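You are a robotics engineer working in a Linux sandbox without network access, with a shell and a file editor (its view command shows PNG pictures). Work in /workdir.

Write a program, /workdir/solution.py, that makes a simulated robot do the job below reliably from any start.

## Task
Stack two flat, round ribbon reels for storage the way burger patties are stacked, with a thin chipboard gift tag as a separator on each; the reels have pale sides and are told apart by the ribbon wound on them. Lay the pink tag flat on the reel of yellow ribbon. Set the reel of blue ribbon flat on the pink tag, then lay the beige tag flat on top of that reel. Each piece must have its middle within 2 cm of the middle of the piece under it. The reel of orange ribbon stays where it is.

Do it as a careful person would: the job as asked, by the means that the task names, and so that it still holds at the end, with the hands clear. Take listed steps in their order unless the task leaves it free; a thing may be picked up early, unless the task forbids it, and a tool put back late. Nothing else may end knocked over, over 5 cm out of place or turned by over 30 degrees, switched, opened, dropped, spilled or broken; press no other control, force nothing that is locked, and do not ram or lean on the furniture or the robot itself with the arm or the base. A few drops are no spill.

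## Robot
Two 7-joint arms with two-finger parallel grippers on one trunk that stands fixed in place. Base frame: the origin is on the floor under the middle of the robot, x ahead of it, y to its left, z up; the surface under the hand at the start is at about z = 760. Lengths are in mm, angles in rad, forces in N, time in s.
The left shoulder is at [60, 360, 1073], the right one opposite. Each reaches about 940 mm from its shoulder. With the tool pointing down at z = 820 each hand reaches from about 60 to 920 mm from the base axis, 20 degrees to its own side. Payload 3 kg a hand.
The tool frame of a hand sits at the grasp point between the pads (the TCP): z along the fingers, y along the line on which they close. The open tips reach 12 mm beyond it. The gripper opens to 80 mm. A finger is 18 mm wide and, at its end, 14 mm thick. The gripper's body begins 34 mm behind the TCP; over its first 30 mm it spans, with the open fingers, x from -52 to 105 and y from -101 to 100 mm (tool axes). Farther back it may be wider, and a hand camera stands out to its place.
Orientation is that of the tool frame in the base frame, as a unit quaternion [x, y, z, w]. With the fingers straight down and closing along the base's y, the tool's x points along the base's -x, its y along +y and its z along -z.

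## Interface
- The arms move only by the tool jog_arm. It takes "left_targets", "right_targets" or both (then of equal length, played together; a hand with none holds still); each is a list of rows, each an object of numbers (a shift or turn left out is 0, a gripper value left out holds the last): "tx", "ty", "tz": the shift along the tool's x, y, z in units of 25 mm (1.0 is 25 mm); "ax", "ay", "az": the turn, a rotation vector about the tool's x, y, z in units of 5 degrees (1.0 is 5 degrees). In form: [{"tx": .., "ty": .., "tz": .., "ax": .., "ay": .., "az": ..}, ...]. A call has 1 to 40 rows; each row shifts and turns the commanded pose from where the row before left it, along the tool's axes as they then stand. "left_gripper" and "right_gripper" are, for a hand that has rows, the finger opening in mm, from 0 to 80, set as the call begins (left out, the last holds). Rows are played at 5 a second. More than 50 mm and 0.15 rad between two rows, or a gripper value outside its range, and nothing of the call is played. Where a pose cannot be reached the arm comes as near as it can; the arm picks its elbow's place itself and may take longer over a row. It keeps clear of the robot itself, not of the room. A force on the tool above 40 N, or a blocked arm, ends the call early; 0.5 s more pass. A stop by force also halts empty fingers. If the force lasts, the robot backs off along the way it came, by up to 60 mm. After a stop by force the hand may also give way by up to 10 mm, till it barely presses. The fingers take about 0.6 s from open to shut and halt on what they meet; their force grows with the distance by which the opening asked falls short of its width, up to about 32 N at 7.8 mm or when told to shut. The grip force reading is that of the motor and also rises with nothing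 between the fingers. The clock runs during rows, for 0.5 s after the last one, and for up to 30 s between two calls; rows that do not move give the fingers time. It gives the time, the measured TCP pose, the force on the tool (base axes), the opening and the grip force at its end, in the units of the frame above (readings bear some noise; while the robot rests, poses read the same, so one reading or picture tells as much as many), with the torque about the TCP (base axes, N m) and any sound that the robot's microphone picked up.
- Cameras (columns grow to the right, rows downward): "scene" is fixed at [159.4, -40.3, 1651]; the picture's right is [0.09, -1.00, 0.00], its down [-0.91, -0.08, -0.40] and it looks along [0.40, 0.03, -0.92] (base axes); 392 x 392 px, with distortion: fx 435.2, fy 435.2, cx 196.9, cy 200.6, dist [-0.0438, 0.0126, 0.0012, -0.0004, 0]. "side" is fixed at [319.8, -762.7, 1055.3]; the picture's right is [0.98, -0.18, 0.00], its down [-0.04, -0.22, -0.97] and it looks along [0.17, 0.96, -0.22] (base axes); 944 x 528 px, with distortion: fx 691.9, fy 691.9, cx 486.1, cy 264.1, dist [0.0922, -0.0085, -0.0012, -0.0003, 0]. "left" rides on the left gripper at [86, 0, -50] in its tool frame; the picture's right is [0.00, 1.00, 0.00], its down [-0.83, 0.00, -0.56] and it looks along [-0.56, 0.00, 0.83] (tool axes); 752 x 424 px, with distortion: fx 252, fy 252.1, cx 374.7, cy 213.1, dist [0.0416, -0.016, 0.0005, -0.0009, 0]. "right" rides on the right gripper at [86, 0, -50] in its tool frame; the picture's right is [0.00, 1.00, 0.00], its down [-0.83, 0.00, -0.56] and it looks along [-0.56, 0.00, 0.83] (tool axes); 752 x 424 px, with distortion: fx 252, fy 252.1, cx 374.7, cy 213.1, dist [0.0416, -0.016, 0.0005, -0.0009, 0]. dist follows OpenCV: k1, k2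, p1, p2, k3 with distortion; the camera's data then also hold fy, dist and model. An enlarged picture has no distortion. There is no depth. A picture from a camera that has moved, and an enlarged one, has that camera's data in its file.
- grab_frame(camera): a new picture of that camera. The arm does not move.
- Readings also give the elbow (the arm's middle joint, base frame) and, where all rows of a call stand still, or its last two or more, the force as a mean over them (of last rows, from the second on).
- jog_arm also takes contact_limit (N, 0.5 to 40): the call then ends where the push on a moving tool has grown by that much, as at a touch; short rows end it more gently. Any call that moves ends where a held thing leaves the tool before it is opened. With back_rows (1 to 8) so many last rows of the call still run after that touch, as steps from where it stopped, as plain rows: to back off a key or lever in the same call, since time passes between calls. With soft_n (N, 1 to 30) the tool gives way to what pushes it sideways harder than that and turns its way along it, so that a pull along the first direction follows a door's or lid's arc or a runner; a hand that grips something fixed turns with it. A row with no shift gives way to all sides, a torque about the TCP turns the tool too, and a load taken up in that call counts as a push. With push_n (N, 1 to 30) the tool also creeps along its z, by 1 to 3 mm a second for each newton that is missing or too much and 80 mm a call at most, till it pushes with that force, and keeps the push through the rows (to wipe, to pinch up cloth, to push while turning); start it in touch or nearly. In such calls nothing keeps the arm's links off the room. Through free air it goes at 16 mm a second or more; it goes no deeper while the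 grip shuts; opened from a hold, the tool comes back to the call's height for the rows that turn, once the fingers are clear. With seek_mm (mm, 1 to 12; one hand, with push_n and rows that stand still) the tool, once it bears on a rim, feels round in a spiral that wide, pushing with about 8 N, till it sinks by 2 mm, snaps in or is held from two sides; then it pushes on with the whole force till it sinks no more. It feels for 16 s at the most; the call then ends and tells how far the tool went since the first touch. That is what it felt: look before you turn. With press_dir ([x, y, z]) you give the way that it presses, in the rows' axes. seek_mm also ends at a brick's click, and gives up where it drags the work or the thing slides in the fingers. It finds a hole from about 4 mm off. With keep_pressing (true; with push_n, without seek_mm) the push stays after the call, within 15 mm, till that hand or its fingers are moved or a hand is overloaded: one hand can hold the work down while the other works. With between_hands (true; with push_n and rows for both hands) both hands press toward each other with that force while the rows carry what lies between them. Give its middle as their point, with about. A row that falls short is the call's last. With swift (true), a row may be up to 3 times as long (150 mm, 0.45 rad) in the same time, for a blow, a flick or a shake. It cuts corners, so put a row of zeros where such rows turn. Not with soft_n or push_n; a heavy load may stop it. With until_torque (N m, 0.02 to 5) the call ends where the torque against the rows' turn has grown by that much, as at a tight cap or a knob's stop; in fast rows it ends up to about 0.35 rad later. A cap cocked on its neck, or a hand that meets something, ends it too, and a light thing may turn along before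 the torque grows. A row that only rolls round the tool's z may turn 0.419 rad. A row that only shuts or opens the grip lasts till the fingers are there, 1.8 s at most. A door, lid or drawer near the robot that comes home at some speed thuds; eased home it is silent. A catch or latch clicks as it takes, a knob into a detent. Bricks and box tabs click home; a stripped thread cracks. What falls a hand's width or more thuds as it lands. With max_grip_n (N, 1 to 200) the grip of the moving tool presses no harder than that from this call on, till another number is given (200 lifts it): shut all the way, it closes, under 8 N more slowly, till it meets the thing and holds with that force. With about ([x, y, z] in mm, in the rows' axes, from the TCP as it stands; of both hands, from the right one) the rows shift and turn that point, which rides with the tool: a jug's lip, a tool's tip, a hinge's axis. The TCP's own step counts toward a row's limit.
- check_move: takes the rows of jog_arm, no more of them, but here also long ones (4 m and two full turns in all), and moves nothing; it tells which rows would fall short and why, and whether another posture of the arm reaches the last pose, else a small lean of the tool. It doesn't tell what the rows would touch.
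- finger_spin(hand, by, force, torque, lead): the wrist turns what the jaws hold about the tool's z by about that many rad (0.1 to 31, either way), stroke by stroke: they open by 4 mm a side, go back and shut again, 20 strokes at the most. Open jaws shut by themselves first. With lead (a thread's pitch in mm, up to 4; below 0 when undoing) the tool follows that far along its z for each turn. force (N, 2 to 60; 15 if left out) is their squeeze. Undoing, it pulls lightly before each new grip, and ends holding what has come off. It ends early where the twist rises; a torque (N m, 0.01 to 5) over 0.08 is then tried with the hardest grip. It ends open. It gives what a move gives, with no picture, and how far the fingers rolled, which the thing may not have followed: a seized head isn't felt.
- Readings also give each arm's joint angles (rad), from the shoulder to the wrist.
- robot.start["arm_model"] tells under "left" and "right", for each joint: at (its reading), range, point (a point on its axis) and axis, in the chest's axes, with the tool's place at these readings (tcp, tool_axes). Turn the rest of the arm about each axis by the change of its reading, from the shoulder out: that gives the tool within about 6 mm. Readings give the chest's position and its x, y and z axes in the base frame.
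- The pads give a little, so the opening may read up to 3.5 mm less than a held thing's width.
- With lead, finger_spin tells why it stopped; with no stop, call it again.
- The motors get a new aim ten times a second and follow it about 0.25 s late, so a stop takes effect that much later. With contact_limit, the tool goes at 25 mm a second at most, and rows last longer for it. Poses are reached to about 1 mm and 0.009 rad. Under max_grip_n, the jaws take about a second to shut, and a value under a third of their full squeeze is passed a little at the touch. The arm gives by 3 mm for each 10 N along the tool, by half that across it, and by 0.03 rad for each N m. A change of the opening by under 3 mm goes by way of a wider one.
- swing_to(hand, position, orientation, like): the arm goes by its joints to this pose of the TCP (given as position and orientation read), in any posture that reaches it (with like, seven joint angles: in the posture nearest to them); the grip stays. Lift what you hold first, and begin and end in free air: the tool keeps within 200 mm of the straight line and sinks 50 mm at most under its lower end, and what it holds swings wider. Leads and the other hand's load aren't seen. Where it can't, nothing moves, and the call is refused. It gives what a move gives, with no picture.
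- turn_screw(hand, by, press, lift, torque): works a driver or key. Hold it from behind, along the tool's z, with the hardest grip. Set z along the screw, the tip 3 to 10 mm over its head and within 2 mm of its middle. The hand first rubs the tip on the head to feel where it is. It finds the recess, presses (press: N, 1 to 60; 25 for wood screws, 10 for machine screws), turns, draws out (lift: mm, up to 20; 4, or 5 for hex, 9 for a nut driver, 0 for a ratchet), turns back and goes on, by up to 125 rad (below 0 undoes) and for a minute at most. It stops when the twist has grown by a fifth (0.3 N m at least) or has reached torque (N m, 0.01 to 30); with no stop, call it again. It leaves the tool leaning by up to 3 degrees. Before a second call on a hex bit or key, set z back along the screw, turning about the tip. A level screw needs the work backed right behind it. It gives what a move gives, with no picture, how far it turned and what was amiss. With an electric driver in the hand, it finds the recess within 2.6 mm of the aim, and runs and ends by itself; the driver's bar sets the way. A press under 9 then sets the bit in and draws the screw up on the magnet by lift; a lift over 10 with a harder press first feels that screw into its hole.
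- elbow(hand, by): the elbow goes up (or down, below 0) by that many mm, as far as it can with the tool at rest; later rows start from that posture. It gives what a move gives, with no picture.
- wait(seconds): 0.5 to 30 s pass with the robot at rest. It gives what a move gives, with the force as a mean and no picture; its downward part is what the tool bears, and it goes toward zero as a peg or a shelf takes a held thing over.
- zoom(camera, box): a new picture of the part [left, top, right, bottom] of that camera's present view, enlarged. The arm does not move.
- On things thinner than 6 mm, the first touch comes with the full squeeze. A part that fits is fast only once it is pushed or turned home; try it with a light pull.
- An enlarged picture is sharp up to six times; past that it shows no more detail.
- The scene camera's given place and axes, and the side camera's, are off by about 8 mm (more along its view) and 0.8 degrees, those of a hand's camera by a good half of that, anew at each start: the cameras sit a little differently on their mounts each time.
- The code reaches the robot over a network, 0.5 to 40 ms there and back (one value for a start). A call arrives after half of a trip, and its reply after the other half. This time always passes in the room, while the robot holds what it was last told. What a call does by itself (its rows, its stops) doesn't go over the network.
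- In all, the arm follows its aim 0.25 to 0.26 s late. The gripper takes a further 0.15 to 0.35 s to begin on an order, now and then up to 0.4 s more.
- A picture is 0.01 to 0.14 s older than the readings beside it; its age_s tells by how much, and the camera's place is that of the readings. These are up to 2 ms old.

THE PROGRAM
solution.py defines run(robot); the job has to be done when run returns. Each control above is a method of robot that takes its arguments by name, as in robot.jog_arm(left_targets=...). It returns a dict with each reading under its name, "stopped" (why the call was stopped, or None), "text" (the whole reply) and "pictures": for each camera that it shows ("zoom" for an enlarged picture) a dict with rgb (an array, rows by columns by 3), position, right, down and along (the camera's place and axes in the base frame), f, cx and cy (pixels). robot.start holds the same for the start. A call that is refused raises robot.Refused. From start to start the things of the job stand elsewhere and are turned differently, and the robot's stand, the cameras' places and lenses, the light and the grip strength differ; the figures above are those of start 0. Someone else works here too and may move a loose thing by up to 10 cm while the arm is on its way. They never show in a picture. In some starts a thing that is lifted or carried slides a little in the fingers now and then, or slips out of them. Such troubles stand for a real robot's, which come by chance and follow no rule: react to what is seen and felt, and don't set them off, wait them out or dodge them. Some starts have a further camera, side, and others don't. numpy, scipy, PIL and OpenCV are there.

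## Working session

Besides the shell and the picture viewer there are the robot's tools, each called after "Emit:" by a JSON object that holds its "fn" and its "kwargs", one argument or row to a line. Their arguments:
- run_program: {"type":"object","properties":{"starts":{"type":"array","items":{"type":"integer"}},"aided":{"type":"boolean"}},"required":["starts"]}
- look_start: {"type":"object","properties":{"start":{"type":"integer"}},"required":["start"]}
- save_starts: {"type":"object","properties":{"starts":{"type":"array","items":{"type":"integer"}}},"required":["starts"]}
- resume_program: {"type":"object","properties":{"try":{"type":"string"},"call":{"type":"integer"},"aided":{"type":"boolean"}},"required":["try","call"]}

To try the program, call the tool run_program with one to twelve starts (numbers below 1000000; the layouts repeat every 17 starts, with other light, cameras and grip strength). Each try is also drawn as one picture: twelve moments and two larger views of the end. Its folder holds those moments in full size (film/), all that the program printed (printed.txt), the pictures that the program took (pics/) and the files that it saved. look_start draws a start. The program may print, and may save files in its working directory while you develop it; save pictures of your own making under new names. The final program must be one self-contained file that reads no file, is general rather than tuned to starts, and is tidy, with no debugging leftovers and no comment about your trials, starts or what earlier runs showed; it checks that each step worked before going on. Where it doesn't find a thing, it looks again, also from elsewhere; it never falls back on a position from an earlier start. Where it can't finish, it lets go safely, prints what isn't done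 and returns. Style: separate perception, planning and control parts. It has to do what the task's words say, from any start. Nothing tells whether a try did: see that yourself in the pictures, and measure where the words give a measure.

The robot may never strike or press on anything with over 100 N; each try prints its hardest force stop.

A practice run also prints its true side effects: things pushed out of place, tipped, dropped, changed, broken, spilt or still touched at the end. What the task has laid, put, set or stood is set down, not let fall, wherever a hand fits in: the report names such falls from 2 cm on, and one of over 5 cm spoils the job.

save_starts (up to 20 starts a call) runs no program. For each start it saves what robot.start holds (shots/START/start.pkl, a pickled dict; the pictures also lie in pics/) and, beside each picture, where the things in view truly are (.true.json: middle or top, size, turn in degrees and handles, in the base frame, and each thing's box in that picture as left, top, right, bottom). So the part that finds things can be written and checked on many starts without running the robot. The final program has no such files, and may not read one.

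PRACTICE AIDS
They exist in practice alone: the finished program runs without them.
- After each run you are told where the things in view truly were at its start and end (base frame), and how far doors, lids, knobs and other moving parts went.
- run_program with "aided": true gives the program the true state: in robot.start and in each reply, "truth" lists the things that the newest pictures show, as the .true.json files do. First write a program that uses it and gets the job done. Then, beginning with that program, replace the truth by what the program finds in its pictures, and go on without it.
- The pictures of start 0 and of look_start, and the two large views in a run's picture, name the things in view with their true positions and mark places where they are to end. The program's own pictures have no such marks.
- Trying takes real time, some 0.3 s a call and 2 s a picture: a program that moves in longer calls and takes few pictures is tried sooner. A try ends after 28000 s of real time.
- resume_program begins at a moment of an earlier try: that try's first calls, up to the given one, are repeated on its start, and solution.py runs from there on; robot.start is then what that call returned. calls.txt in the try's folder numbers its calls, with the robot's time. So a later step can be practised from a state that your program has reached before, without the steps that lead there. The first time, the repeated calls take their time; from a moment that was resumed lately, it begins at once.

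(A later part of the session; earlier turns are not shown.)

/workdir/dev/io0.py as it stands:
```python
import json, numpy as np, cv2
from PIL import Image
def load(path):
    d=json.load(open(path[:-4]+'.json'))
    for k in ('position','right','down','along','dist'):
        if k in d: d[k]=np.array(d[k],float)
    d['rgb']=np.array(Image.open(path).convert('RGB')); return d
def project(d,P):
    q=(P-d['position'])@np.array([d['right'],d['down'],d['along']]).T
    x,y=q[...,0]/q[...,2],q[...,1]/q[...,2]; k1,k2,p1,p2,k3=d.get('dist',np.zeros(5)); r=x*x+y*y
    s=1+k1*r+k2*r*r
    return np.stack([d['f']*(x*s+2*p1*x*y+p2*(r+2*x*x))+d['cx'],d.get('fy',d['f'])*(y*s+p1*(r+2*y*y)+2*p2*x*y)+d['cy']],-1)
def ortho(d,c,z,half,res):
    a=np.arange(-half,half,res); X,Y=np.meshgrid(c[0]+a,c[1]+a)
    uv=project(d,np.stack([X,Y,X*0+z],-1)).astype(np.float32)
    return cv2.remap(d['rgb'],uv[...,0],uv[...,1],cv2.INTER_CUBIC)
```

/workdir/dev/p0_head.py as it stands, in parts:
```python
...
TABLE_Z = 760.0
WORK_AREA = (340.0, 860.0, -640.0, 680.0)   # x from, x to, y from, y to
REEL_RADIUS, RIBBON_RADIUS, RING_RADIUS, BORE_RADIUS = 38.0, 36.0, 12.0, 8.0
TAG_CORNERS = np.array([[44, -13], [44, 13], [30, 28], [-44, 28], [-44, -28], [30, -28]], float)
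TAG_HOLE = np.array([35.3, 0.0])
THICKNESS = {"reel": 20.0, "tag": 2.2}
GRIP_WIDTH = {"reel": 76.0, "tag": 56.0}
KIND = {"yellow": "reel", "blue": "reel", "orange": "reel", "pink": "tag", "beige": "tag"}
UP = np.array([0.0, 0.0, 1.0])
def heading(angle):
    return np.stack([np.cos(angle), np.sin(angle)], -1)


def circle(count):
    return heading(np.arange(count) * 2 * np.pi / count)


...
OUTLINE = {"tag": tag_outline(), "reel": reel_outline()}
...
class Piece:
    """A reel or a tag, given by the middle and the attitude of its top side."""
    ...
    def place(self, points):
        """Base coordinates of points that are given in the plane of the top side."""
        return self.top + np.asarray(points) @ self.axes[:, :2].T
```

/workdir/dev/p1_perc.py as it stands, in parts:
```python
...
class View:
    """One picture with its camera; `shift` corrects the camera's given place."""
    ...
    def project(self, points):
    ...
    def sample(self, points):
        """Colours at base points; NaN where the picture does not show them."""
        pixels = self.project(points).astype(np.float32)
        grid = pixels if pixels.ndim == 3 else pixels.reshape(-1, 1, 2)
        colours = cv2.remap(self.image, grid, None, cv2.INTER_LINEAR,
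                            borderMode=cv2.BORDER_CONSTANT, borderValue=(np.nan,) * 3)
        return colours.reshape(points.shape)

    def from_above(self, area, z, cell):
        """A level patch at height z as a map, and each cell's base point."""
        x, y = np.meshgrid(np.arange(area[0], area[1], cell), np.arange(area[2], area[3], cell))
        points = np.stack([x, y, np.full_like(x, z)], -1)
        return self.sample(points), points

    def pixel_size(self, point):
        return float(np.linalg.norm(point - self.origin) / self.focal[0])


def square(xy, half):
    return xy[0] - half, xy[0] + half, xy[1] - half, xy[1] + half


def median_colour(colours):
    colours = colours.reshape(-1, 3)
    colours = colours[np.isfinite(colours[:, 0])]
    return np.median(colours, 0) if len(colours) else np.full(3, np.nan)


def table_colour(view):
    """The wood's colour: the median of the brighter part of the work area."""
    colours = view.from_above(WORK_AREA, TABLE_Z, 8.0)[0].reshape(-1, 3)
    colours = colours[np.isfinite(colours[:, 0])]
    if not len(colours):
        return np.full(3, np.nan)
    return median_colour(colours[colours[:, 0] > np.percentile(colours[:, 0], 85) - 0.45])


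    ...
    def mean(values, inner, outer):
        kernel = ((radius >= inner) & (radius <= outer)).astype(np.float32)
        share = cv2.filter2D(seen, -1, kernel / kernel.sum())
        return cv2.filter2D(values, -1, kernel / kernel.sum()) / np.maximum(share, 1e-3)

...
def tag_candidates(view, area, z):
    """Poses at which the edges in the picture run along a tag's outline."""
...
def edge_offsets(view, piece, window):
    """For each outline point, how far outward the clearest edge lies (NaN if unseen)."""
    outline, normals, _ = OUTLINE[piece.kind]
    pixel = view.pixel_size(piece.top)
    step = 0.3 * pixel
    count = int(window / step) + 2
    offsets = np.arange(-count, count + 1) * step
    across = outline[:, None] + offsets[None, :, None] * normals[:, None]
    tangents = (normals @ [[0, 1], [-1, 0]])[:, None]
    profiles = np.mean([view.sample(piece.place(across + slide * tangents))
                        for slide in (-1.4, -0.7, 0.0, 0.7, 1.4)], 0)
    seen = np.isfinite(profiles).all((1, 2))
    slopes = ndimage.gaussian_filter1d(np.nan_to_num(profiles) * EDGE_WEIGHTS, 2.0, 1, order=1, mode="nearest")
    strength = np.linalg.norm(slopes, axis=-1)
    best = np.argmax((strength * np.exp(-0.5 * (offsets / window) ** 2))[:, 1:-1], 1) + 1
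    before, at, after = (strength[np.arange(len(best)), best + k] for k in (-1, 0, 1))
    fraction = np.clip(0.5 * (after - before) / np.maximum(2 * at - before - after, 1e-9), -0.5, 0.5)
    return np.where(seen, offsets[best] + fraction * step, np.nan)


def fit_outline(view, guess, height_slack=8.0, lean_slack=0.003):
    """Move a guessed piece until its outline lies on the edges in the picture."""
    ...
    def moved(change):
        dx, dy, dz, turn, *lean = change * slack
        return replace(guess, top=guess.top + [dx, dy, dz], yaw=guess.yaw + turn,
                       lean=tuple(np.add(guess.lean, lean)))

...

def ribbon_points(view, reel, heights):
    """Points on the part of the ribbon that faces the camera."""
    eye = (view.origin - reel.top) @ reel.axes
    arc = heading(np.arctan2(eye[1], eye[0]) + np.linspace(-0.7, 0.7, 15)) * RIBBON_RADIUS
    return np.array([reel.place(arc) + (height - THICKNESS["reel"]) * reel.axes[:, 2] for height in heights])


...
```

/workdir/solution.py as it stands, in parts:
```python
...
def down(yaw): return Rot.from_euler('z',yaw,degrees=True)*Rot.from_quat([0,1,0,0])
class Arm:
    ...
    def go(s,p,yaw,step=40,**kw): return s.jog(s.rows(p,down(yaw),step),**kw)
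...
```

View /workdir/m1.png

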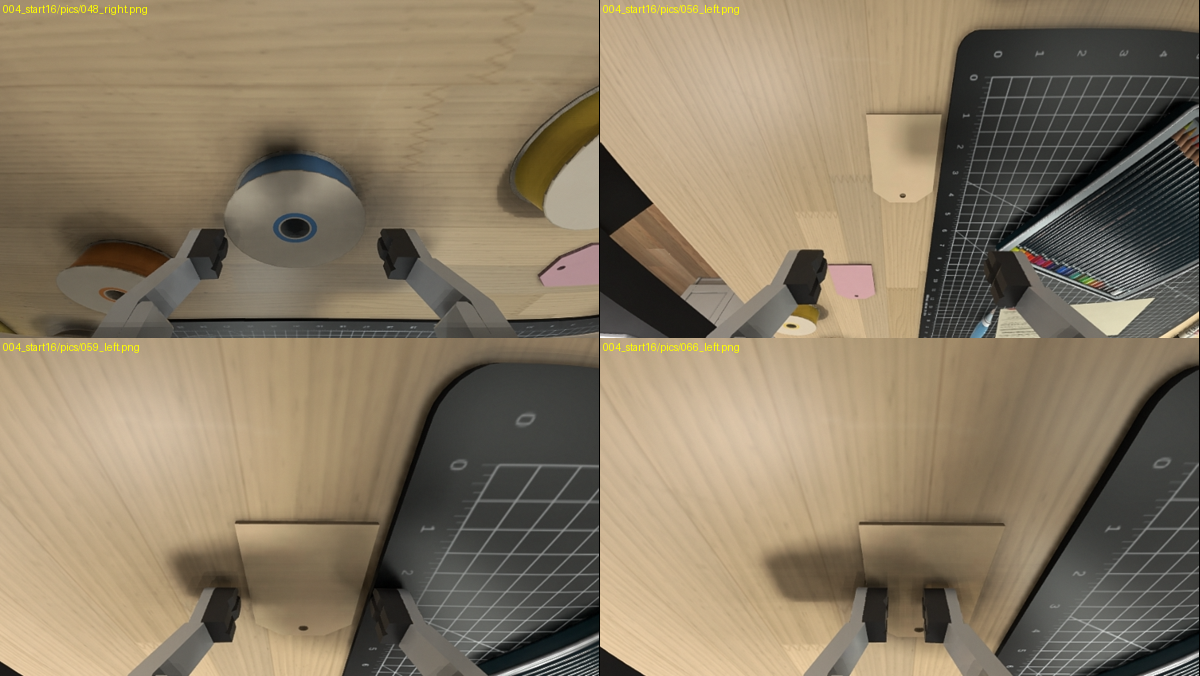

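```bash
cd /workdir; python3 - <<'E'
s=open('dev/p1_perc.py').read()
s=s.replace('''    outline, normals, _ = OUTLINE[piece.kind]
    pixel = view.pixel_size(piece.top)
    step''','''    outline, normals, edges = OUTLINE[piece.kind]
    pixel = view.pixel_size(piece.top)
    step''')
s=s.replace('''    strength = np.linalg.norm(slopes, axis=-1)
''','''    strength = np.linalg.norm(slopes, axis=-1)
    if piece.kind == "reel":     # the ring's outer edge is where its tint fades; the bore's is stronger
        tint = np.nan_to_num(contrast(view, piece, circle(24) * 10.5, circle(24) * 17))
        strength[edges == 1] = np.maximum(-slopes[edges == 1, :, 1:] @ tint[1:], 0)
''')
s=s.replace('''def table_colour(view):''','''def contrast(view, piece, inner, outer):
    """How the colour at some points of a piece's top side differs from that at others."""
    return median_colour(view.sample(piece.place(inner))) - median_colour(view.sample(piece.place(outer)))


def table_colour(view):''')
s=s[:s.index('def ribbon_points')]
s+='''def ribbon_colour(tint):
    """The ribbon's name for colours taken relative to a pale or wooden surface ("" for none)."""
    red, yellow = tint[..., 1], tint[..., 2]
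    return np.select([(red < -0.08) & (yellow < -0.1), (red > 0.12) & (red > 0.36 * yellow) & (yellow > 0.05),
                      (yellow > 0.2) & (red < 0.3 * yellow)], ["blue", "orange", "yellow"], "")


def facing_arc(view, xy, spread, count):
    """Unit vectors from a reel's axis to the side of it that faces the camera."""
    east, north = view.origin[:2] - xy
    return heading(np.arctan2(north, east) + np.linspace(-spread, spread, count))


def name_reel(view, reel):
    """The colour of a reel's ribbon, which its hub ring repeats; "" if it is no reel."""
    side = circle(24) * 17
    ring = str(ribbon_colour(contrast(view, reel, circle(24) * 10.5, side)))
    if not contrast(view, reel, circle(12) * 4, side)[0] < -0.25 or reel.quality < 0.6:
        return ""
    arc = facing_arc(view, reel.xy, 0.6, 15) * RIBBON_RADIUS
    wound = np.array([[*(reel.xy + point), reel.bottom + height] for point in arc for height in (5, 8, 11)])
    ribbon = str(ribbon_colour(median_colour(view.sample(wound)) - median_colour(view.sample(reel.place(side)))))
    eye = view.origin - reel.top
    seen_from_aside = np.hypot(*eye[:2]) - REEL_RADIUS > 0.3 * eye[2]
    return ribbon if ring and ribbon and seen_from_aside and reel.tilt < 0.1 else ring


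def name_tag(view, tag):
    """A tag's colour, judged against the wood; "" if it is no tag."""
    hole = np.linalg.norm(contrast(view, tag, TAG_HOLE + circle(8) * 1.8, TAG_HOLE + circle(12) * 5.8))
    if not (tag.quality > 0.72 and hole > 0.1 or tag.quality > 0.9 and hole > 0.03):
        return ""
    _, red, yellow = median_colour(view.sample(tag.place(OUTLINE["tag"][0] * 0.6))) - table_colour(view)
    return "pink" if red - yellow > 0.19 else "beige" if red - yellow > -0.19 else ""


CANDIDATES = {"reel": reel_candidates, "tag": tag_candidates}
NAME = {"reel": name_reel, "tag": name_tag}


def find_pieces(view, kind, area, bottom, lean_slack=0.003):
    """The pieces of a kind that lie in an area at about the given height, by colour."""
    found = {}
    for guess in CANDIDATES[kind](view, area, bottom + THICKNESS[kind]):
        piece = fit_outline(view, guess, lean_slack=lean_slack)
        colour = NAME[kind](view, piece) if piece else ""
        if colour and (colour not in found or piece.quality > found[colour].quality):
            found[colour] = replace(piece, colour=colour)
    return found


def find_covered_reel(view, colour, near, bottom):
    """A reel whose top side is hidden, found by the lower edge of its ribbon."""
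    cell, reach = 1.0, 46
    colours, points = view.from_above(square(near, 45 + reach), bottom + 1.0, cell)
    ribbon = (ribbon_colour(colours - table_colour(view)) == colour).astype(np.float32)
    kernel = np.zeros((2 * reach + 1,) * 2, np.float32)
    arc = facing_arc(view, near, 1.0, 60)
    for depth in (-3.5, -2.5, -1.5, -0.5, 0.5, 1.5, 2.5, 3.5):
        cells = np.rint(arc * (RIBBON_RADIUS + depth) / cell).astype(int) + reach
        np.add.at(kernel, (cells[:, 1], cells[:, 0]), -np.sign(depth) / (4 * len(arc)))
    score = cv2.filter2D(ribbon, -1, kernel, borderType=cv2.BORDER_CONSTANT)
    best = np.unravel_index(np.argmax(score), score.shape)
    if score[best] < 0.25:
        return None
    return Piece("reel", np.append(points[best][:2], bottom + THICKNESS["reel"]),
                 colour=colour, quality=float(score[best]))


class ClutterMap:
    """Where dark things such as a cutting mat lie on the wood; newer views overrule older."""
    CELL = 2.0

    def __init__(self):
        self.cells = np.zeros((int((WORK_AREA[3] - WORK_AREA[2]) / self.CELL),
                               int((WORK_AREA[1] - WORK_AREA[0]) / self.CELL)), bool)

    def update(self, view, table_z):
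        colours, points = view.from_above(WORK_AREA, table_z + 2.0, self.CELL)
        tint = colours - table_colour(view)
        dark = ndimage.binary_closing((tint[..., 0] < -0.4) & (tint[..., 1] < -0.08), iterations=2)
        clear_of_fingers = np.isfinite(tint[..., 0]) & (view.project(points)[..., 1] < 1.25 * view.centre[1])
        seen = ndimage.binary_erosion(clear_of_fingers, iterations=3)
        self.cells[seen] = ndimage.binary_opening(dark, iterations=2)[seen]

    def covers(self, points):
        column, row = np.rint((points - [WORK_AREA[0], WORK_AREA[2]]) / self.CELL).astype(int).T
        inside = (row >= 0) & (row < self.cells.shape[0]) & (column >= 0) & (column < self.cells.shape[1])
        return ~inside | self.cells[row * inside, column * inside]

'''
open('dev/p1_perc.py','w').write(s)
E
cat > dev/t1.py <<'E'
import sys,json,glob,time; sys.path.insert(0,'dev')
from io0 import load
from PIL import Image
exec(open('dev/p0_head.py').read()+open('dev/p1_perc.py').read())
np.set_printoptions(precision=2,suppress=True,linewidth=200)
Q={'reel':[],'tag':[]}; maps=[]; feat=[]
for s in map(int,sys.argv[1:]):
    th={}
    for f in glob.glob(f'shots/{s%17}/pics/*.true.json')+glob.glob(f'shots/{s}/pics/*.true.json'):
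        for t in json.load(open(f))['things']:
            if 'reel' in t['name'] or 'tag' in t['name']: th[tuple(t['centre'])]=t['name'].split()[-1]
    names={}; cm=ClutterMap()
    for cam in ('left','right'):
        v=View(load(f'shots/{s}/pics/000_{cam}.png')); cm.update(v,760)
        for kind in ('reel','tag'):
            hit=set()
            for c,p in find_pieces(v,kind,WORK_AREA,760).items():
                d,k=min((np.linalg.norm(p.xy-k[:2]),k) for k in th if th[k]==kind)
                if d>20: print('FALSE',s,cam,p); continue
                hit.add(k); Q[kind].append(p.quality)
                if names.setdefault(c,k)!=k: print('CONFLICT',s,c)
                if kind=='tag': feat.append((c,*(median_colour(v.sample(p.place(OUTLINE["tag"][0] * 0.6))) - table_colour(v))))
                else: feat.append((c,*contrast(v,p,circle(24) * 10.5,circle(24) * 17)))
            for k in th:
                if th[k]==kind and k not in hit:
                    uv=v.project(np.array(k,float))
                    if 60<uv[0]<690 and 40<uv[1]<270: print('MISS',s,cam,kind,k,uv)
    if len(set(names.values()))!=len(names): print('DUP',s,names)
    maps.append(cm.cells[::2,::2]*200+30)
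for k in Q: print(k,len(Q[k]),np.sort(Q[k])[:15])
for c in KIND:
    a=np.array([f[1:] for f in feat if f[0]==c]); print(c,len(a),a.min(0),a.mean(0),a.max(0),'r/y',np.percentile(a[:,1]/a[:,2],[0,100]),'r-y',np.percentile(a[:,1]-a[:,2],[0,100]))
n=13; maps+=[maps[0]*0]*(-len(maps)%n)
Image.fromarray(np.vstack([np.hstack(maps[i:i+n]) for i in range(0,len(maps),n)]).astype(np.uint8)).save('m1.png')
E
python3 dev/t1.py $(seq 0 36)
```

```text
MISS 33 left tag (677.0, 199.0, 761.0) [403.39 197.36]
reel 140 [0.76 0.77 0.82 0.83 0.84 0.88 0.9  0.9  0.91 0.91 0.92 0.92 0.92 0.92 0.92]
tag 115 [0.73 0.76 0.8  0.81 0.82 0.82 0.83 0.83 0.87 0.89 0.9  0.91 0.91 0.95 0.96]
yellow 61 [-0.26  0.04  0.22] [-0.17  0.06  0.41] [-0.12  0.08  0.66] r/y [0.12 0.2 ] r-y [-0.57 -0.18]
blue 42 [-0.5  -0.38 -0.38] [-0.37 -0.22 -0.26] [-0.26 -0.11 -0.16] r/y [0.67 1.11] r-y [-0.04  0.07]
orange 37 [-0.35  0.18  0.12] [-0.27  0.23  0.2 ] [-0.21  0.33  0.36] r/y [0.93 1.46] r-y [-0.03  0.06]
pink 62 [-0.38  0.08 -0.28] [ 0.15  0.1  -0.26] [ 0.3   0.13 -0.22] r/y [-0.61 -0.29] r-y [0.34 0.38]
beige 53 [-0.12 -0.03 -0.03] [ 0.16 -0.01 -0.01] [0.41 0.02 0.02] r/y [-2.    4.18] r-y [-0.02  0.02]
```

View /workdir/m1.png

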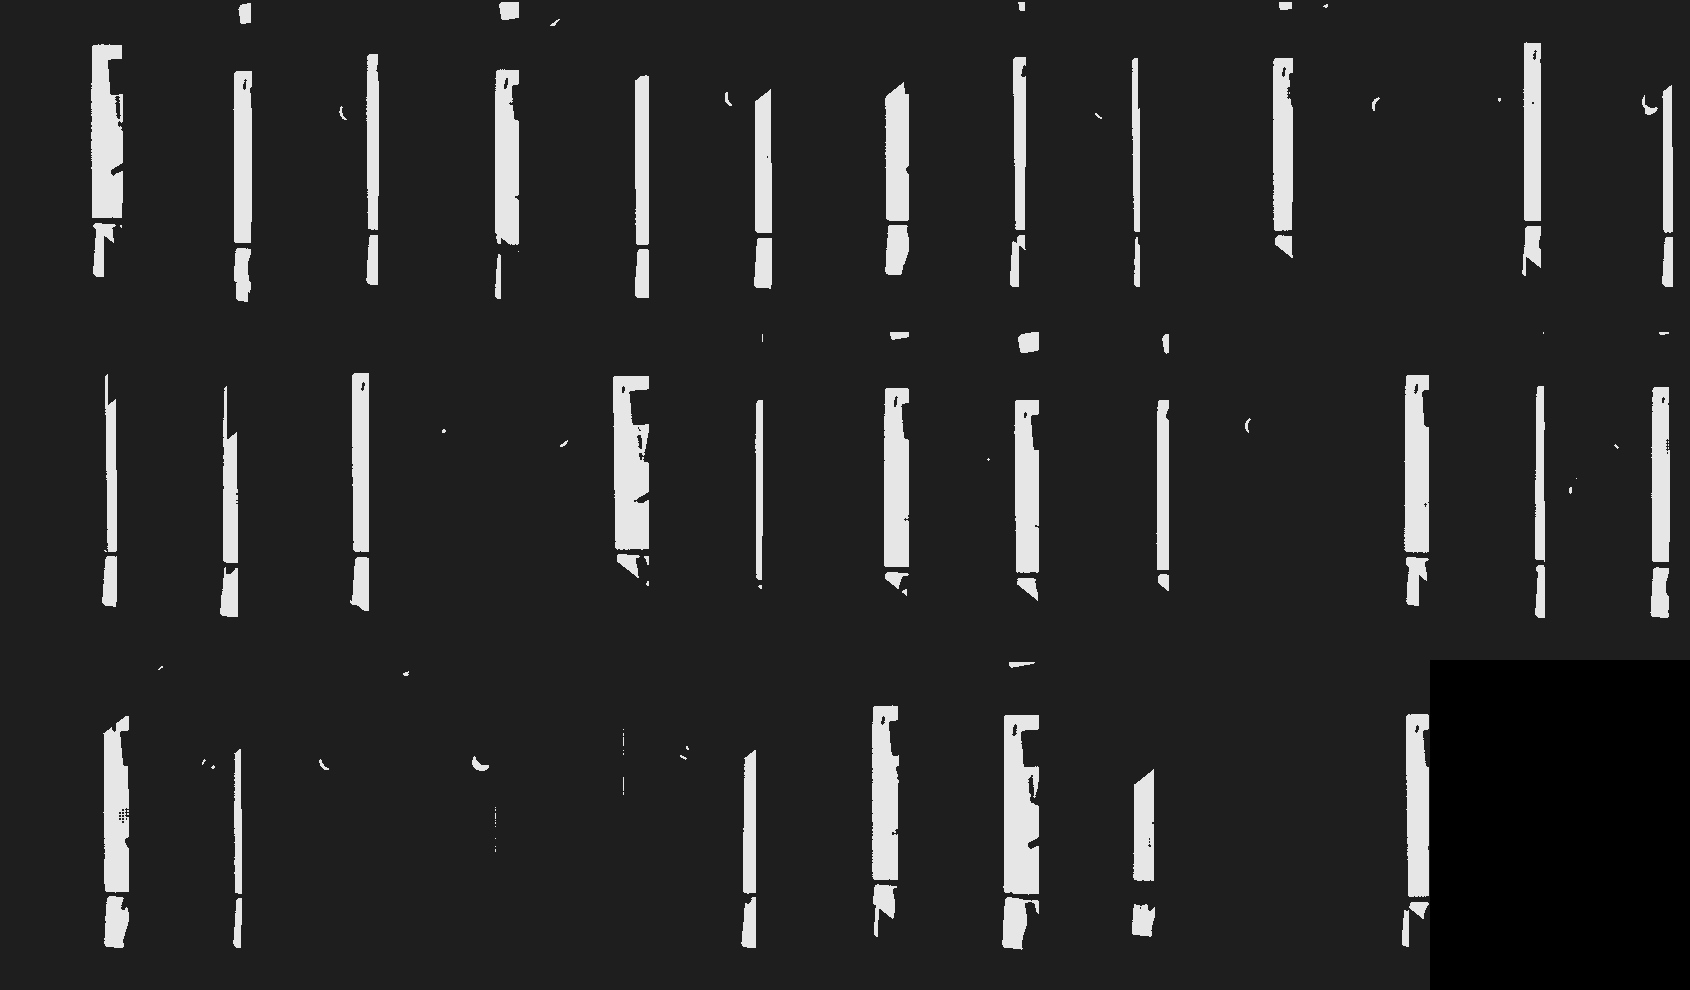

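```bash
cd /workdir; cat > dev/t2.py <<'E'
import sys; sys.path.insert(0,'dev')
from io0 import load, ortho
from PIL import Image
exec(open('dev/p0_head.py').read()+open('dev/p1_perc.py').read())
np.set_printoptions(precision=2,suppress=True,linewidth=200)
d=load('shots/33/pics/000_left.png'); v=View(d)
for g in tag_candidates(v,WORK_AREA,762):
    p=fit_outline(v,g); print(g.top,round(g.yaw,2),p and (p.top,round(p.quality,2),contrast(v, p, TAG_HOLE + circle(8) * 1.8, TAG_HOLE + circle(12) * 5.8)))
Image.fromarray(np.hstack([d['rgb'],ortho(d,(677,199),762,70.66,1/3)])).save('m1.png')
E
python3 dev/t2.py
cat > dev/p2_plan.py <<'E'

# ----------------------------------------------------------------- planning

FINGER_HALF_WIDTH, FINGER_THICKNESS, TIP_BEYOND_TCP = 9.0, 14.0, 12.0
OPENING = {"reel": 80.0, "tag": 66.0}
ARM_REACH = 775.0                   # level distance from the shoulder, tool pointing down
PEEK_OFFSET = np.array([48.0, 84.0])  # the target lies so far toward the camera and to one side


def wrap(angle):
    return (angle + np.pi) % (2 * np.pi) - np.pi


def turned(points, yaw):
    return np.asarray(points) @ np.array([heading(yaw), heading(yaw + np.pi / 2)])


def grid(x_from, x_to, y_from, y_to, step):
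    axes = [np.linspace(a, b, int((b - a) / step) + 1) for a, b in ((x_from, x_to), (y_from, y_to))]
    return np.stack(np.meshgrid(*axes), -1).reshape(-1, 2)


def distance_to(piece, points):
    """Level distance from a piece's footprint (0 inside it)."""
    local = turned(points - piece.xy, -piece.yaw)
    if piece.kind == "reel":
        return np.maximum(np.linalg.norm(local, axis=-1) - REEL_RADIUS, 0)
    return np.linalg.norm(np.maximum(np.abs(local) - np.abs(TAG_CORNERS).max(0), 0), axis=-1)


def footprint(piece):
    outline, _, edges = OUTLINE[piece.kind]
    outline = outline[edges == 0] if piece.kind == "reel" else outline
    return piece.xy + turned(np.vstack([outline, 0.5 * outline[::4]]), piece.yaw)


def finger_prints(kind, xy, yaw, margin):
    """The patches that the open fingers come down on."""
    inner = OPENING[kind] / 2
    patch = grid(-FINGER_HALF_WIDTH - margin, FINGER_HALF_WIDTH + margin,
                 inner - 1, inner + FINGER_THICKNESS + margin, 3.0)
    return xy + turned(np.vstack([patch, -patch]), yaw)


def lies_on(upper, lower):
    return upper.bottom > lower.bottom + 0.5 * THICKNESS[lower.kind] and bool(
        (distance_to(lower, footprint(upper)) == 0).mean() > 0.1)


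@dataclass
class Reach:
    """Where an arm can point straight down, and at which yaws of the tool."""
    shoulder: np.ndarray
    sign: int     # +1 for the left arm, -1 for the right

    def margin(self, xy):
        return ARM_REACH - float(np.linalg.norm(xy - self.shoulder))

    def middle_yaw(self, xy):
        east, north = xy - self.shoulder
        return np.arctan2(north, east) - self.sign * np.pi / 4

    def unwrap(self, yaw, xy):
        """The same yaw, counted within the wrist's range."""
        return self.middle_yaw(xy) + wrap(yaw - self.middle_yaw(xy))

    def allows(self, yaw, xy):
        return abs(yaw - self.middle_yaw(xy)) < 2.4 and self.margin(xy) > 0


class Table:
    """What is known to lie where."""

    def __init__(self):
        self.z = TABLE_Z
        self.pieces = {}
        self.clutter = ClutterMap()
        self.front = np.inf     # no piece was seen nearer than this, so the table may end there

    def note(self, piece):
        self.pieces[piece.colour] = piece
        if abs(piece.bottom - self.z) < 10:
            self.front = min(self.front, piece.xy[0])

    def others(self, *colours):
        return [piece for colour, piece in self.pieces.items() if colour not in colours]

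    def taken(self, points, mover, margin=0.0):
        """Which points are not bare table, leaving one piece aside."""
        taken = self.clutter.covers(points) & (distance_to(self.pieces[mover], points) > 1)
        for piece in self.others(mover):
            taken |= distance_to(piece, points) <= margin + (3.0 if piece.kind == "reel" else 0.0)
        return taken

    def has_finger_room(self, tag, margin=1.5):
        return not self.taken(finger_prints("tag", tag.xy, tag.yaw, margin), tag.colour, 1.0).any()

    def nearest_free_place(self, piece, near, fits=lambda xy: True, margin=8.0):
        """The place closest to `near` where the piece and the fingers have the table to themselves."""
        places = near + grid(-300, 300, -300, 300, 6.0)
        places = places[places[:, 0] > self.front - 5]
        shape = np.vstack([footprint(piece), finger_prints(piece.kind, piece.xy, piece.yaw, margin)]) - piece.xy
        for xy in places[np.argsort(np.linalg.norm(places - near, axis=1))]:
            if fits(xy) and not self.taken(xy + shape, piece.colour, margin).any():
                return xy
        return None

    def grasp_yaw(self, piece, reach, goal):
        """A yaw that suits the wrist at both ends of the carry and keeps the fingers off other reels."""
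        middle = reach.middle_yaw((piece.xy + goal) / 2)
        if piece.kind == "tag":
            return middle + wrap(2 * (piece.yaw - middle)) / 2

        def cost(yaw):
            prints = finger_prints("reel", piece.xy, yaw, 4.0)
            gap = min([distance_to(other, prints).min() for other in self.others(piece.colour)
                       if other.top[2] > piece.bottom + 4], default=np.inf)
            return abs(yaw - middle - reach.sign * np.pi / 4) + 0.3 * max(20 - gap, 0)

        return min(middle + np.radians(np.arange(-90, 91, 15)), key=cost)

    def peek_pose(self, piece, target, reach, yaw):
        """A pose beside the target from which the camera sees both it and the held piece."""
        def cost(option):
            xy, new_yaw = option
            shape = footprint(replace(piece, top=np.append(xy, 0), yaw=piece.yaw + new_yaw - yaw))
            way = np.linspace(piece.xy, xy, 30)
            over_pieces = sum((distance_to(other, shape) < 3).any()
                              + (distance_to(other, way[3:]) < REEL_RADIUS).mean()
                              for other in self.others(piece.colour, target.colour))
            return (np.linalg.norm(xy - piece.xy) + 40 * abs(new_yaw - yaw) + 300 * over_pieces
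                    + 300 * (distance_to(target, way) < REEL_RADIUS).mean()
                    + 300 * self.clutter.covers(shape).mean() + 12 * max(self.front - xy[0], 0))

        options = [(target.xy - turned(PEEK_OFFSET * [-1, side], new_yaw), new_yaw)
                   for new_yaw in yaw + np.radians(np.arange(-240, 241, 10)) for side in (1, -1)]
        options = [(xy, new_yaw) for xy, new_yaw in options
                   if reach.allows(new_yaw, xy) and reach.allows(new_yaw, target.xy)]
        return min(options, key=cost)

E
cat > dev/p3_ctl.py <<'E'

# ------------------------------------------------------------------ control

POINTING_DOWN = Rotation.from_quat([0, 1, 0, 0])
GRIP_FORCE = {"reel": 20.0, "tag": 15.0}
PARK_X, PARK_Y, PARK_HEIGHT = 430.0, 540.0, 230.0


class Setback(Exception):
    """A step did not work out; the table has to be looked at afresh."""


def row(shift=(0, 0, 0), turn=(0, 0, 0)):
    values = np.concatenate([np.divide(shift, 25.0), np.degrees(turn) / 5.0])
    return dict(zip(("tx", "ty", "tz", "ax", "ay", "az"), map(float, values)))


class Hand:
    """One arm with its tool pointing down. Heights are those of the finger tips."""

    def __init__(self, robot, side):
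        self.robot, self.side, self.reading = robot, side, robot.start
        shoulder = np.add(robot.start["chest position"], robot.start["arm_model"][side]["point"][0])
        self.reach = Reach(shoulder[:2], 1 if side == "left" else -1)
        self.camera_error = np.zeros(3)     # in the tool's axes
        self.calibrated_on = set()
        self.holding = None

    @property
    def rotation(self):
        return Rotation.from_quat(self.reading[f"{self.side}_orientation"])

    @property
    def tips(self):
        return np.array(self.reading[f"{self.side}_position"]) - TIP_BEYOND_TCP * UP

    @property
    def yaw(self):
        ahead = -self.rotation.as_matrix()[:, 0]
        return self.reach.unwrap(np.arctan2(ahead[1], ahead[0]), self.tips[:2])

    @property
    def width(self):
        return self.reading[f"{self.side}_width"]

    def has_grip(self):
        return bool(self.holding) and -4.5 < self.width - GRIP_WIDTH[KIND[self.holding]] < 2.5

    def look(self):
        reply = self.robot.grab_frame(camera=self.side)
        return View(reply["pictures"][self.side], self.rotation.apply(self.camera_error))

    def jog(self, rows, opening=None, **options):
        """Play rows; returns why they were stopped, or None."""
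        if opening is not None:
            options[f"{self.side}_gripper"] = float(opening)
        for first in range(0, len(rows), 40):
            self.reading = self.robot.jog_arm(**{f"{self.side}_targets": rows[first:first + 40]}, **options)
            if self.reading["stopped"]:
                break
        return self.reading["stopped"]

    def rows_to(self, xy, z, yaw, step):
        """Rows for a straight move that starts and ends gently and leaves the tool upright."""
        shift, turn = np.append(xy, z) - self.tips, yaw - self.yaw
        count = int(np.ceil(1.5 * max(np.linalg.norm(shift) / step, abs(turn) / 0.13, 1.0)))
        share = np.linspace(0, 1, count + 1)
        share = share * share * (3 - 2 * share)
        attitude, rows = self.rotation, []
        for before, after in zip(share, share[1:]):
            aim = Rotation.from_rotvec((self.yaw + after * turn) * UP) * POINTING_DOWN
            rows.append(row(attitude.inv().apply((after - before) * shift), (attitude.inv() * aim).as_rotvec()))
            attitude = aim
        return rows + [row()]

    def move(self, xy=None, z=None, yaw=None, opening=None, step=45.0):
        """Move through free air, and make sure that the hand arrived with its load."""
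        xy = self.tips[:2] if xy is None else np.asarray(xy, float)
        z = self.tips[2] if z is None else z
        stopped = self.jog(self.rows_to(xy, z, self.yaw if yaw is None else yaw, step), opening)
        if self.holding and not self.has_grip():
            self.jog([row()] * 2)
            lost, self.holding = self.holding, None
            raise Setback(f"the {lost} {KIND[lost]} slipped out of the fingers")
        if stopped or np.linalg.norm(self.tips - np.append(xy, z)) > 8:
            raise Setback(f"the {self.side} hand did not get where it was sent ({stopped})")

    def rise_to(self, z, step=45.0):
        if self.tips[2] < z - 3:
            self.move(z=z, step=step)

    def lower_to(self, z, force=2.5):
        """Go straight down, slowly, until something is touched; returns whether it was."""
        depth = self.tips[2] - z
        count = max(1, int(np.ceil(depth / 2.0)))
        return bool(self.jog([row((0, 0, depth / count))] * count, contact_limit=force))

    def set_opening(self, opening):
        for _ in range(3):
            self.jog([row()], opening, max_grip_n=200)
            if abs(self.width - opening) < 1.5:
                break

    def grip(self, colour):
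        self.jog([row()], 0.0, max_grip_n=GRIP_FORCE[KIND[colour]])
        self.jog([row()])
        self.holding = colour
        if not self.has_grip():
            width = self.width
            self.release()
            raise Setback(f"the fingers closed to {width:.0f} mm, not on the {colour} {KIND[colour]}")

    def release(self):
        """Open the fingers and draw them up clear of the piece."""
        kind, self.holding = KIND[self.holding], None
        self.set_opening(max(OPENING[kind], min(self.width + 4, 80.0)))
        self.jog([row((0, 0, -4))] * 6)

    def drag(self, shift, force=4.0):
        """Keep the tips pressed down and slide them along."""
        count = int(np.ceil(np.linalg.norm(shift) / 4.0))
        self.jog([row()] * 2 + [row(self.rotation.inv().apply([*shift, 0]) / count)] * count, push_n=force)
        self.jog([row((0, 0, -5))] * 4)

    def park(self, table_z):
        xy = np.array([PARK_X, self.reach.sign * PARK_Y])
        if np.linalg.norm(self.tips[:2] - xy) > 20:
            self.rise_to(table_z + 70)
            self.move(xy, table_z + PARK_HEIGHT, 0.0, opening=80.0)

E
cat > dev/p4_job.py <<'E'

# ------------------------------------------------------------------ the job

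STEPS = (("pink", "yellow"), ("blue", "pink"), ("beige", "blue"))
LAYERS = ("yellow", "pink", "blue", "beige")
CENTRED = 10.0          # the task allows 20 mm; the rest is left for errors of measurement
FLAT = np.radians(6)
LOOK_HEIGHT = 62.0      # finger tips above the piece that is looked at
REEL_GRIP_HEIGHT = 4.5  # finger tips above the underside of a reel that they hold
MAX_SETBACKS = 14
SURVEY_POSES = (        # x, distance to the arm's own side, height above the table, yaw toward the middle
    (470, 250, 230, 0.0), (600, 120, 170, 0.0), (600, 400, 170, 0.0),
    (440, 90, 170, 0.0), (440, 400, 170, 0.0), (580, 250, 230, 1.5))


class Job:
    def __init__(self, robot):
        self.hands = [Hand(robot, "left"), Hand(robot, "right")]
        self.table = Table()
        self.crowded = set()    # tags beside which a finger met something that the map does not show

    # ---- finding things

    def levels(self, colour):
        """The heights at which a piece's underside can rest."""
        reel, tag = THICKNESS["reel"], THICKNESS["tag"]
        return self.table.z + np.array([0, reel + tag] if KIND[colour] == "reel" else [0, reel, 2 * reel + tag])

    def level_of(self, piece):
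        levels = self.levels(piece.colour)
        return levels[np.argmin(np.abs(levels - piece.bottom))]

    def find(self, view, colour, area, lean_slack=0.003):
        """Look for one piece in a view, first at the height where it was last seen."""
        known = self.table.pieces.get(colour)
        last = known.bottom if known else self.table.z
        for bottom in sorted(self.levels(colour), key=lambda level: abs(level - last)):
            piece = find_pieces(view, KIND[colour], area, bottom, lean_slack).get(colour)
            if piece:
                return piece
        return None

    def note_beneath(self, view, piece):
        """Find the layers under a piece that lies raised; returns their colours."""
        seen = []
        if piece.colour not in LAYERS or self.level_of(piece) == self.table.z:
            return seen
        pieces, reel, tag = self.table.pieces, THICKNESS["reel"], THICKNESS["tag"]
        before = pieces.get("yellow")
        for colour, bottom in (("blue", self.table.z + reel + tag), ("yellow", self.table.z)):
            if bottom + reel < piece.bottom + 10:
                found = find_covered_reel(view, colour, piece.xy, bottom)
                if found:
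                    self.table.note(found)
                    seen.append(colour)
        if "yellow" in seen and piece.colour != "pink" and before and "pink" in pieces \
                and lies_on(pieces["pink"], before):
            self.table.note(replace(pieces["pink"], top=pieces["pink"].top + pieces["yellow"].top - before.top))
            seen.append("pink")
        return seen

    def survey(self):
        """Look over the table from above, from more places while a piece is missing."""
        best = {}
        for x, y, height, yaw in SURVEY_POSES:
            for hand in self.hands:
                if y < 200:
                    self.use(hand)
                hand.rise_to(self.table.z + 70)
                hand.move((x, hand.reach.sign * y), self.table.z + height, -hand.reach.sign * yaw, opening=80.0)
                view = hand.look()
                self.table.clutter.update(view, self.table.z)
                for kind, colour in (("reel", "blue"), ("tag", "beige")):
                    for bottom in self.levels(colour):
                        for piece in find_pieces(view, kind, WORK_AREA, bottom).values():
                            merit = piece.quality - 0.1 * view.pixel_size(piece.top)
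                            if merit > best.get(piece.colour, (-1,))[0]:
                                best[piece.colour] = merit, piece, view
                if y < 200:
                    hand.park(self.table.z)
            seen = set(best)
            for _, piece, view in best.values():
                self.table.note(piece)
            for _, piece, view in best.values():
                seen.update(self.note_beneath(view, piece))
            if seen.issuperset(LAYERS):
                return
        raise Setback("not found: " + ", ".join(f"the {c} {KIND[c]}" for c in LAYERS if c not in seen))

    def inspect(self, hand, colour, yaw):
        """Look at a piece from right above it, following it if it has been moved."""
        for _ in range(4):
            known = self.table.pieces[colour]
            if hand.reach.margin(known.xy) < -10:
                raise Setback(f"the {colour} {known.kind} is out of the {hand.side} hand's reach")
            yaw = hand.reach.unwrap(yaw, known.xy)
            hand.rise_to(self.table.z + LOOK_HEIGHT)
            hand.move(known.xy, self.level_of(known) + THICKNESS[known.kind] + LOOK_HEIGHT, yaw,
                      opening=OPENING[known.kind])
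            view = hand.look()
            piece = self.find(view, colour, square(known.xy, 170), lean_slack=0.05)
            if piece is None:
                raise Setback(f"the {colour} {known.kind} is not where it was last seen")
            self.table.note(piece)
            self.table.clutter.update(view, self.table.z)
            if np.linalg.norm(piece.xy - hand.tips[:2]) < 14 and self.level_of(piece) == self.level_of(known):
                return piece, view
        raise Setback(f"the {colour} {KIND[colour]} does not keep still")

    def calibrate(self, hand, colour, yaw):
        """Find the camera's mounting error: it turns with the hand, while the piece does not."""
        way = np.sign(hand.reach.middle_yaw(self.table.pieces[colour].xy) - yaw) or 1.0
        equations, places, heights = [], [], []
        for turn in (2.2, 1.1, 0.0):
            piece, _ = self.inspect(hand, colour, yaw + way * turn)
            equations.append(np.hstack([np.eye(2), -hand.rotation.as_matrix()[:2, :2]]))
            places.append(piece.xy)
            heights.append(piece.bottom - self.level_of(piece))
        equations, places = np.vstack(equations), np.concatenate(places)
        solution = np.linalg.lstsq(equations, places, rcond=None)[0]
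        if np.abs(equations @ solution - places).max() > 1.0 or np.linalg.norm(solution[2:]) > 20:
            return False
        hand.camera_error += [*solution[2:], np.mean(heights)]
        hand.calibrated_on.add(KIND[colour])
        return True

    # ---- moving things

    def use(self, hand):
        for other in self.hands:
            if other is not hand:
                other.park(self.table.z)
        return hand

    def best_hand(self, *places):
        return max(self.hands, key=lambda hand: min(hand.reach.margin(xy) for xy in places))

    def slide_clear(self, hand, tag):
        """Press on a tag and draw it to where both fingers fit beside it."""
        def fits(xy):
            way = np.linspace(0.3, 1, 4)[:, None, None] * (xy - tag.xy) + footprint(tag)
            return (hand.reach.margin(xy) > 0 and np.linalg.norm(xy - tag.xy) > least
                    and not self.table.taken(way.reshape(-1, 2), tag.colour).any())

        least = 25.0 if tag.colour in self.crowded else 5.0
        self.crowded.discard(tag.colour)
        place = self.table.nearest_free_place(tag, tag.xy, fits)
        if place is None:
            raise Setback(f"there is no room to take hold of the {tag.colour} tag")
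        hand.move(tag.xy, tag.top[2] + 12)
        hand.set_opening(12.0)
        if hand.lower_to(tag.top[2] - 8):
            hand.drag(1.3 * (place - tag.xy))
            self.table.note(replace(tag, top=np.append(place, tag.top[2])))

    def pick(self, hand, colour, goal):
        """Take hold of a piece; returns it as it lay, with its underside's height as felt."""
        table = self.table
        for _ in range(6):
            yaw = table.grasp_yaw(table.pieces[colour], hand.reach, goal)
            if KIND[colour] not in hand.calibrated_on and not self.calibrate(hand, colour, yaw):
                continue
            piece, _ = self.inspect(hand, colour, yaw)
            on_table = self.level_of(piece) == table.z
            if piece.kind == "tag" and on_table and (colour in self.crowded or not table.has_finger_room(piece)):
                self.slide_clear(hand, piece)
            else:
                break
        else:
            raise Setback(f"found no way to take hold of the {colour} {KIND[colour]}")

        level = self.level_of(piece)
        if piece.kind == "tag":
            yaw += wrap(2 * (piece.yaw - yaw)) / 2
            hand.move(piece.xy, level + 24, yaw)
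            touched = hand.lower_to(level - 8 if on_table else level + 0.4)
            if on_table and (not touched or hand.tips[2] > level + 8):
                raise Setback(f"the fingers did not come down on the table beside the {colour} tag")
            self.crowded.add(colour)
            hand.grip(colour)
            self.crowded.discard(colour)
            if on_table:
                level = table.z = hand.tips[2]
        else:
            for _ in range(4):
                hand.move(piece.xy, level + THICKNESS["reel"] + 7, yaw)
                if abs(turned(hand.tips[:2] - piece.xy, -yaw)[1]) < 0.7:
                    break
            if hand.lower_to(level + REEL_GRIP_HEIGHT) and hand.tips[2] > level + REEL_GRIP_HEIGHT + 4:
                hand.calibrated_on.discard("reel")
                raise Setback(f"a finger came down on top of the {colour} reel")
            hand.grip(colour)
        return replace(piece, top=np.append(piece.xy, level + THICKNESS[piece.kind]))

    def set_down(self, hand, xy, level, grip_height):
        """Lower the held piece until it rests at about the given level, and let go."""
        colour = hand.holding
        hand.move(xy, step=30.0)
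        touched = hand.lower_to(level + grip_height - 6)
        if not hand.has_grip():
            hand.holding = None
            raise Setback(f"the {colour} {KIND[colour]} slipped out of the fingers")
        if not touched:
            raise Setback(f"the {colour} {KIND[colour]} met nothing to rest on")
        hand.release()

    def carry_to_table(self, hand, colour, xy):
        piece = self.pick(hand, colour, xy)
        grip_height = hand.tips[2] - piece.bottom
        way = np.linspace(piece.xy, xy, 30)
        tops = [other.top[2] for other in self.table.others(colour) if distance_to(other, way).min() < 70]
        hand.rise_to(max(tops + [piece.bottom]) + 8 + grip_height, step=12.0)
        self.set_down(hand, xy, self.table.z, grip_height)
        self.table.note(replace(piece, top=np.append(xy, self.table.z + THICKNESS[piece.kind])))

    def carry_onto(self, hand, colour, base):
        """Take a piece, look once more at both from beside the target, and lay it on the middle."""
        table = self.table
        piece = self.pick(hand, colour, table.pieces[base].xy)
        target = table.pieces[base]
        grip_height, grip_yaw = hand.tips[2] - piece.bottom, hand.yaw
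        level = self.level_of(target) + THICKNESS[target.kind]
        xy, yaw = table.peek_pose(piece, target, hand.reach, grip_yaw)
        hand.rise_to(max(level, table.z + THICKNESS["reel"]) + 7 + grip_height, step=12.0)
        hand.move(xy, yaw=yaw)

        view = hand.look()
        target = self.find(view, base, square(target.xy, 110))
        held = find_pieces(view, piece.kind, square(hand.tips[:2], 80), hand.tips[2] - grip_height, 0.1).get(colour)
        if target is None or hand.reach.margin(target.xy) < 0:
            raise Setback(f"the {base} {KIND[base]} is not where it was last seen")
        table.note(target)
        offset = np.zeros(2)
        if held:
            offset = held.xy - hand.tips[:2]
            sag = np.sin(held.tilt) * REEL_RADIUS
            hand.rise_to(level + 7 + sag + hand.tips[2] - held.bottom, step=12.0)
        self.set_down(hand, target.xy - offset, level, grip_height)
        table.note(replace(piece, top=np.append(target.xy, level + THICKNESS[piece.kind]),
                           yaw=piece.yaw + yaw - grip_yaw))
        self.check_layer(hand, colour)

    def check_layer(self, hand, colour):
        """Look at the piece just laid and at what it lies on."""
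        for turn in (0.0, 1.2, -1.2):
            xy = self.table.pieces[colour].xy
            yaw = hand.yaw if turn == 0 else hand.reach.middle_yaw(xy) + turn
            piece, view = self.inspect(hand, colour, yaw)
            if dict(STEPS)[colour] in self.note_beneath(view, piece):
                return
        raise Setback(f"could not see what the {colour} {KIND[colour]} lies on")

    # ---- the order of work

    def is_done(self, colour, base):
        piece, under = self.table.pieces.get(colour), self.table.pieces.get(base)
        return bool(piece and under and np.linalg.norm(piece.xy - under.xy) < CENTRED
                    and abs(piece.bottom - under.top[2]) < 8 and piece.tilt < FLAT)

    def open_steps(self):
        done = [self.is_done(*step) for step in STEPS] + [False]
        return STEPS[done.index(False):]

    def work_on(self, colour, base):
        """Do the next carry that brings a piece onto its base."""
        table = self.table
        piece, target = table.pieces[colour], table.pieces[base]
        in_the_way = [other for other in table.others(colour, base, "orange")
                      if lies_on(other, piece) or lies_on(other, target)]
        hand = self.best_hand(piece.xy, target.xy)
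        if in_the_way:
            piece = max(in_the_way, key=lambda other: other.top[2])
            hand, near = self.best_hand(piece.xy), piece.xy
        elif min(hand.reach.margin(piece.xy), hand.reach.margin(target.xy)) > 5:
            self.carry_onto(self.use(hand), colour, base)
            return
        else:       # no arm reaches both, so the piece changes hands by way of the table
            hand, near = self.best_hand(piece.xy), np.array([table.front + 60, 0.0])
        place = table.nearest_free_place(
            piece, near, lambda xy: all(each.reach.margin(xy) > 25 for each in self.hands), margin=20.0)
        if place is None:
            raise Setback(f"there is no free place for the {piece.colour} {piece.kind}")
        self.carry_to_table(self.use(hand), piece.colour, place)

    def empty_hands(self):
        """Put whatever is still held down on the nearest free part of the table."""
        for hand in self.hands:
            if hand.has_grip():
                piece = replace(self.table.pieces[hand.holding], yaw=hand.yaw)
                place = self.table.nearest_free_place(
                    piece, piece.xy, lambda xy: hand.reach.margin(xy) > 10, margin=5.0)
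                try:
                    hand.rise_to(self.table.z + THICKNESS["reel"] + 12, step=12.0)
                    hand.move(piece.xy if place is None else place)
                except Setback as setback:
                    print(f"While putting down: {setback}.")
            if hand.has_grip():
                hand.lower_to(self.table.z - 6)
                hand.release()
            hand.holding = None

    def finish(self):
        self.empty_hands()
        for hand in self.hands:
            try:
                hand.park(self.table.z)
            except Setback as setback:
                print(f"While parking: {setback}.")

    def run(self, refused):
        """Work until the stack stands; returns the steps that are not done."""
        surveyed = False
        for _ in range(len(STEPS) + MAX_SETBACKS):
            try:
                if not surveyed:
                    self.empty_hands()
                    self.survey()
                    surveyed = True
                if not self.open_steps():
                    break
                self.work_on(*self.open_steps()[0])
            except (Setback, refused) as setback:
                print(f"Looking again: {setback}.")
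                surveyed = False
        self.finish()
        return self.open_steps()


def run(robot):
    missing = Job(robot).run(robot.Refused)
    for colour, base in missing:
        print(f"Not done: the {colour} {KIND[colour]} does not lie centred on the {base} {KIND[base]}.")
    if not missing:
        print("Done: yellow reel, pink tag, blue reel and beige tag are stacked.")
E
cat > dev/p9_dbg.py <<'E'

# ---- DEV ONLY
np.set_printoptions(precision=1, suppress=True, linewidth=220)
def _fmt(x):
    if isinstance(x, Piece): return f"<{x.colour} {x.top} y{np.degrees(x.yaw):.0f} t{np.degrees(x.tilt):.1f} q{x.quality:.2f}>"
    if isinstance(x, Hand): return x.side
    if isinstance(x, View): return 'view'
    if isinstance(x, (tuple, list)): return '(' + ','.join(map(_fmt, x)) + ')'
    if isinstance(x, dict): return '{' + ','.join(map(_fmt, x.values())) + '}'
    if isinstance(x, float): return f'{x:.2f}'
    return str(x)
_T = {}
def _trace(cls, name, pre=False):
    f = getattr(cls, name)
    def g(self, *a, **k):
        if pre: print('>>', name, _fmt(a))
        r = f(self, *a, **k)
        if not pre: print('  ', name, _fmt([x for x in a if not isinstance(x, (View,)) and not (isinstance(x,tuple) and len(x)==4)]), '->', _fmt(r))
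        if name == 'calibrate': print('     camera_error', a[0].camera_error)
        if name == 'survey': print('     ', _fmt(self.table.pieces))
        if name == 'note_beneath' and r: print('     ', _fmt([self.table.pieces[c] for c in r]))
        return r
    setattr(cls, name, g)
for _n in ('find', 'calibrate', 'survey', 'note_beneath'): _trace(Job, _n)
for _n in ('carry_onto', 'carry_to_table', 'slide_clear', 'set_down', 'check_layer'): _trace(Job, _n, True)
_jog = Hand.jog
def _j(self, rows, opening=None, **o):
    r = _jog(self, rows, opening, **o)
    th = {tuple(t['centre']) + (t['yaw'], t['tilt']) for t in self.reading.get('truth', []) if 'reel' in t['name'] or 'tag' in t['name']}
    new = [tuple(int(v) for v in t) for t in th - _T.get('last', set())]
    _T['last'] = th
    print(f"      t{self.reading['t']} {self.side[0]} n{len(rows)} {self.tips} y{np.degrees(self.yaw):.0f} w{self.width} f{self.reading[self.side+'_finger_force']}", ''.join(k[0] for k in o), ('touch' if 'as much as was asked' in r else r) if r else '', 'TRUE %s' % new if new else '')
    return r
Hand.jog = _j
_fp = find_pieces
def find_pieces(view, kind, area, bottom, lean_slack=0.003):
    r = _fp(view, kind, area, bottom, lean_slack)
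    if lean_slack >= 0.1: print('   held', _fmt(r))
    return r
E
cat > dev/build.sh <<'E'
#!/bin/bash
cd /workdir; cat dev/p0_head.py dev/p1_perc.py dev/p2_plan.py dev/p3_ctl.py dev/p4_job.py > solution.py
[ "$1" = dbg ] && cat dev/p9_dbg.py >> solution.py
python3 -m py_compile solution.py && wc -l solution.py; rm -rf __pycache__
E
chmod +x dev/build.sh; dev/build.sh dbg
```

```text
[608.   2. 762.] 4.71 (array([609.69,  -0.56, 759.46]), 1.0, array([-0.23, -0.02,  0.09], dtype=float32))
[678. 196. 762.] 4.71 (array([675.72, 196.02, 765.59]), 0.71, array([-0.22,  0.02,  0.03], dtype=float32))
[ 812. -262.  762.] 4.61 (array([ 802.84, -251.02,  769.24]), 0.64, array([-0., -0.,  0.], dtype=float32))
[ 828. -246.  762.] 6.18 (array([ 811.12, -225.11,  779.08]), 0.51, array([0.01, 0.  , 0.  ], dtype=float32))
[508. -98. 762.] 4.61 (array([508.04, -93.63, 767.33]), 0.54, array([ 0., -0.,  0.], dtype=float32))
[ 808. -312.  762.] 1.47 (array([ 789.01, -284.31,  780.05]), 0.54, array([ 0., -0., -0.], dtype=float32))
1009 solution.py
```

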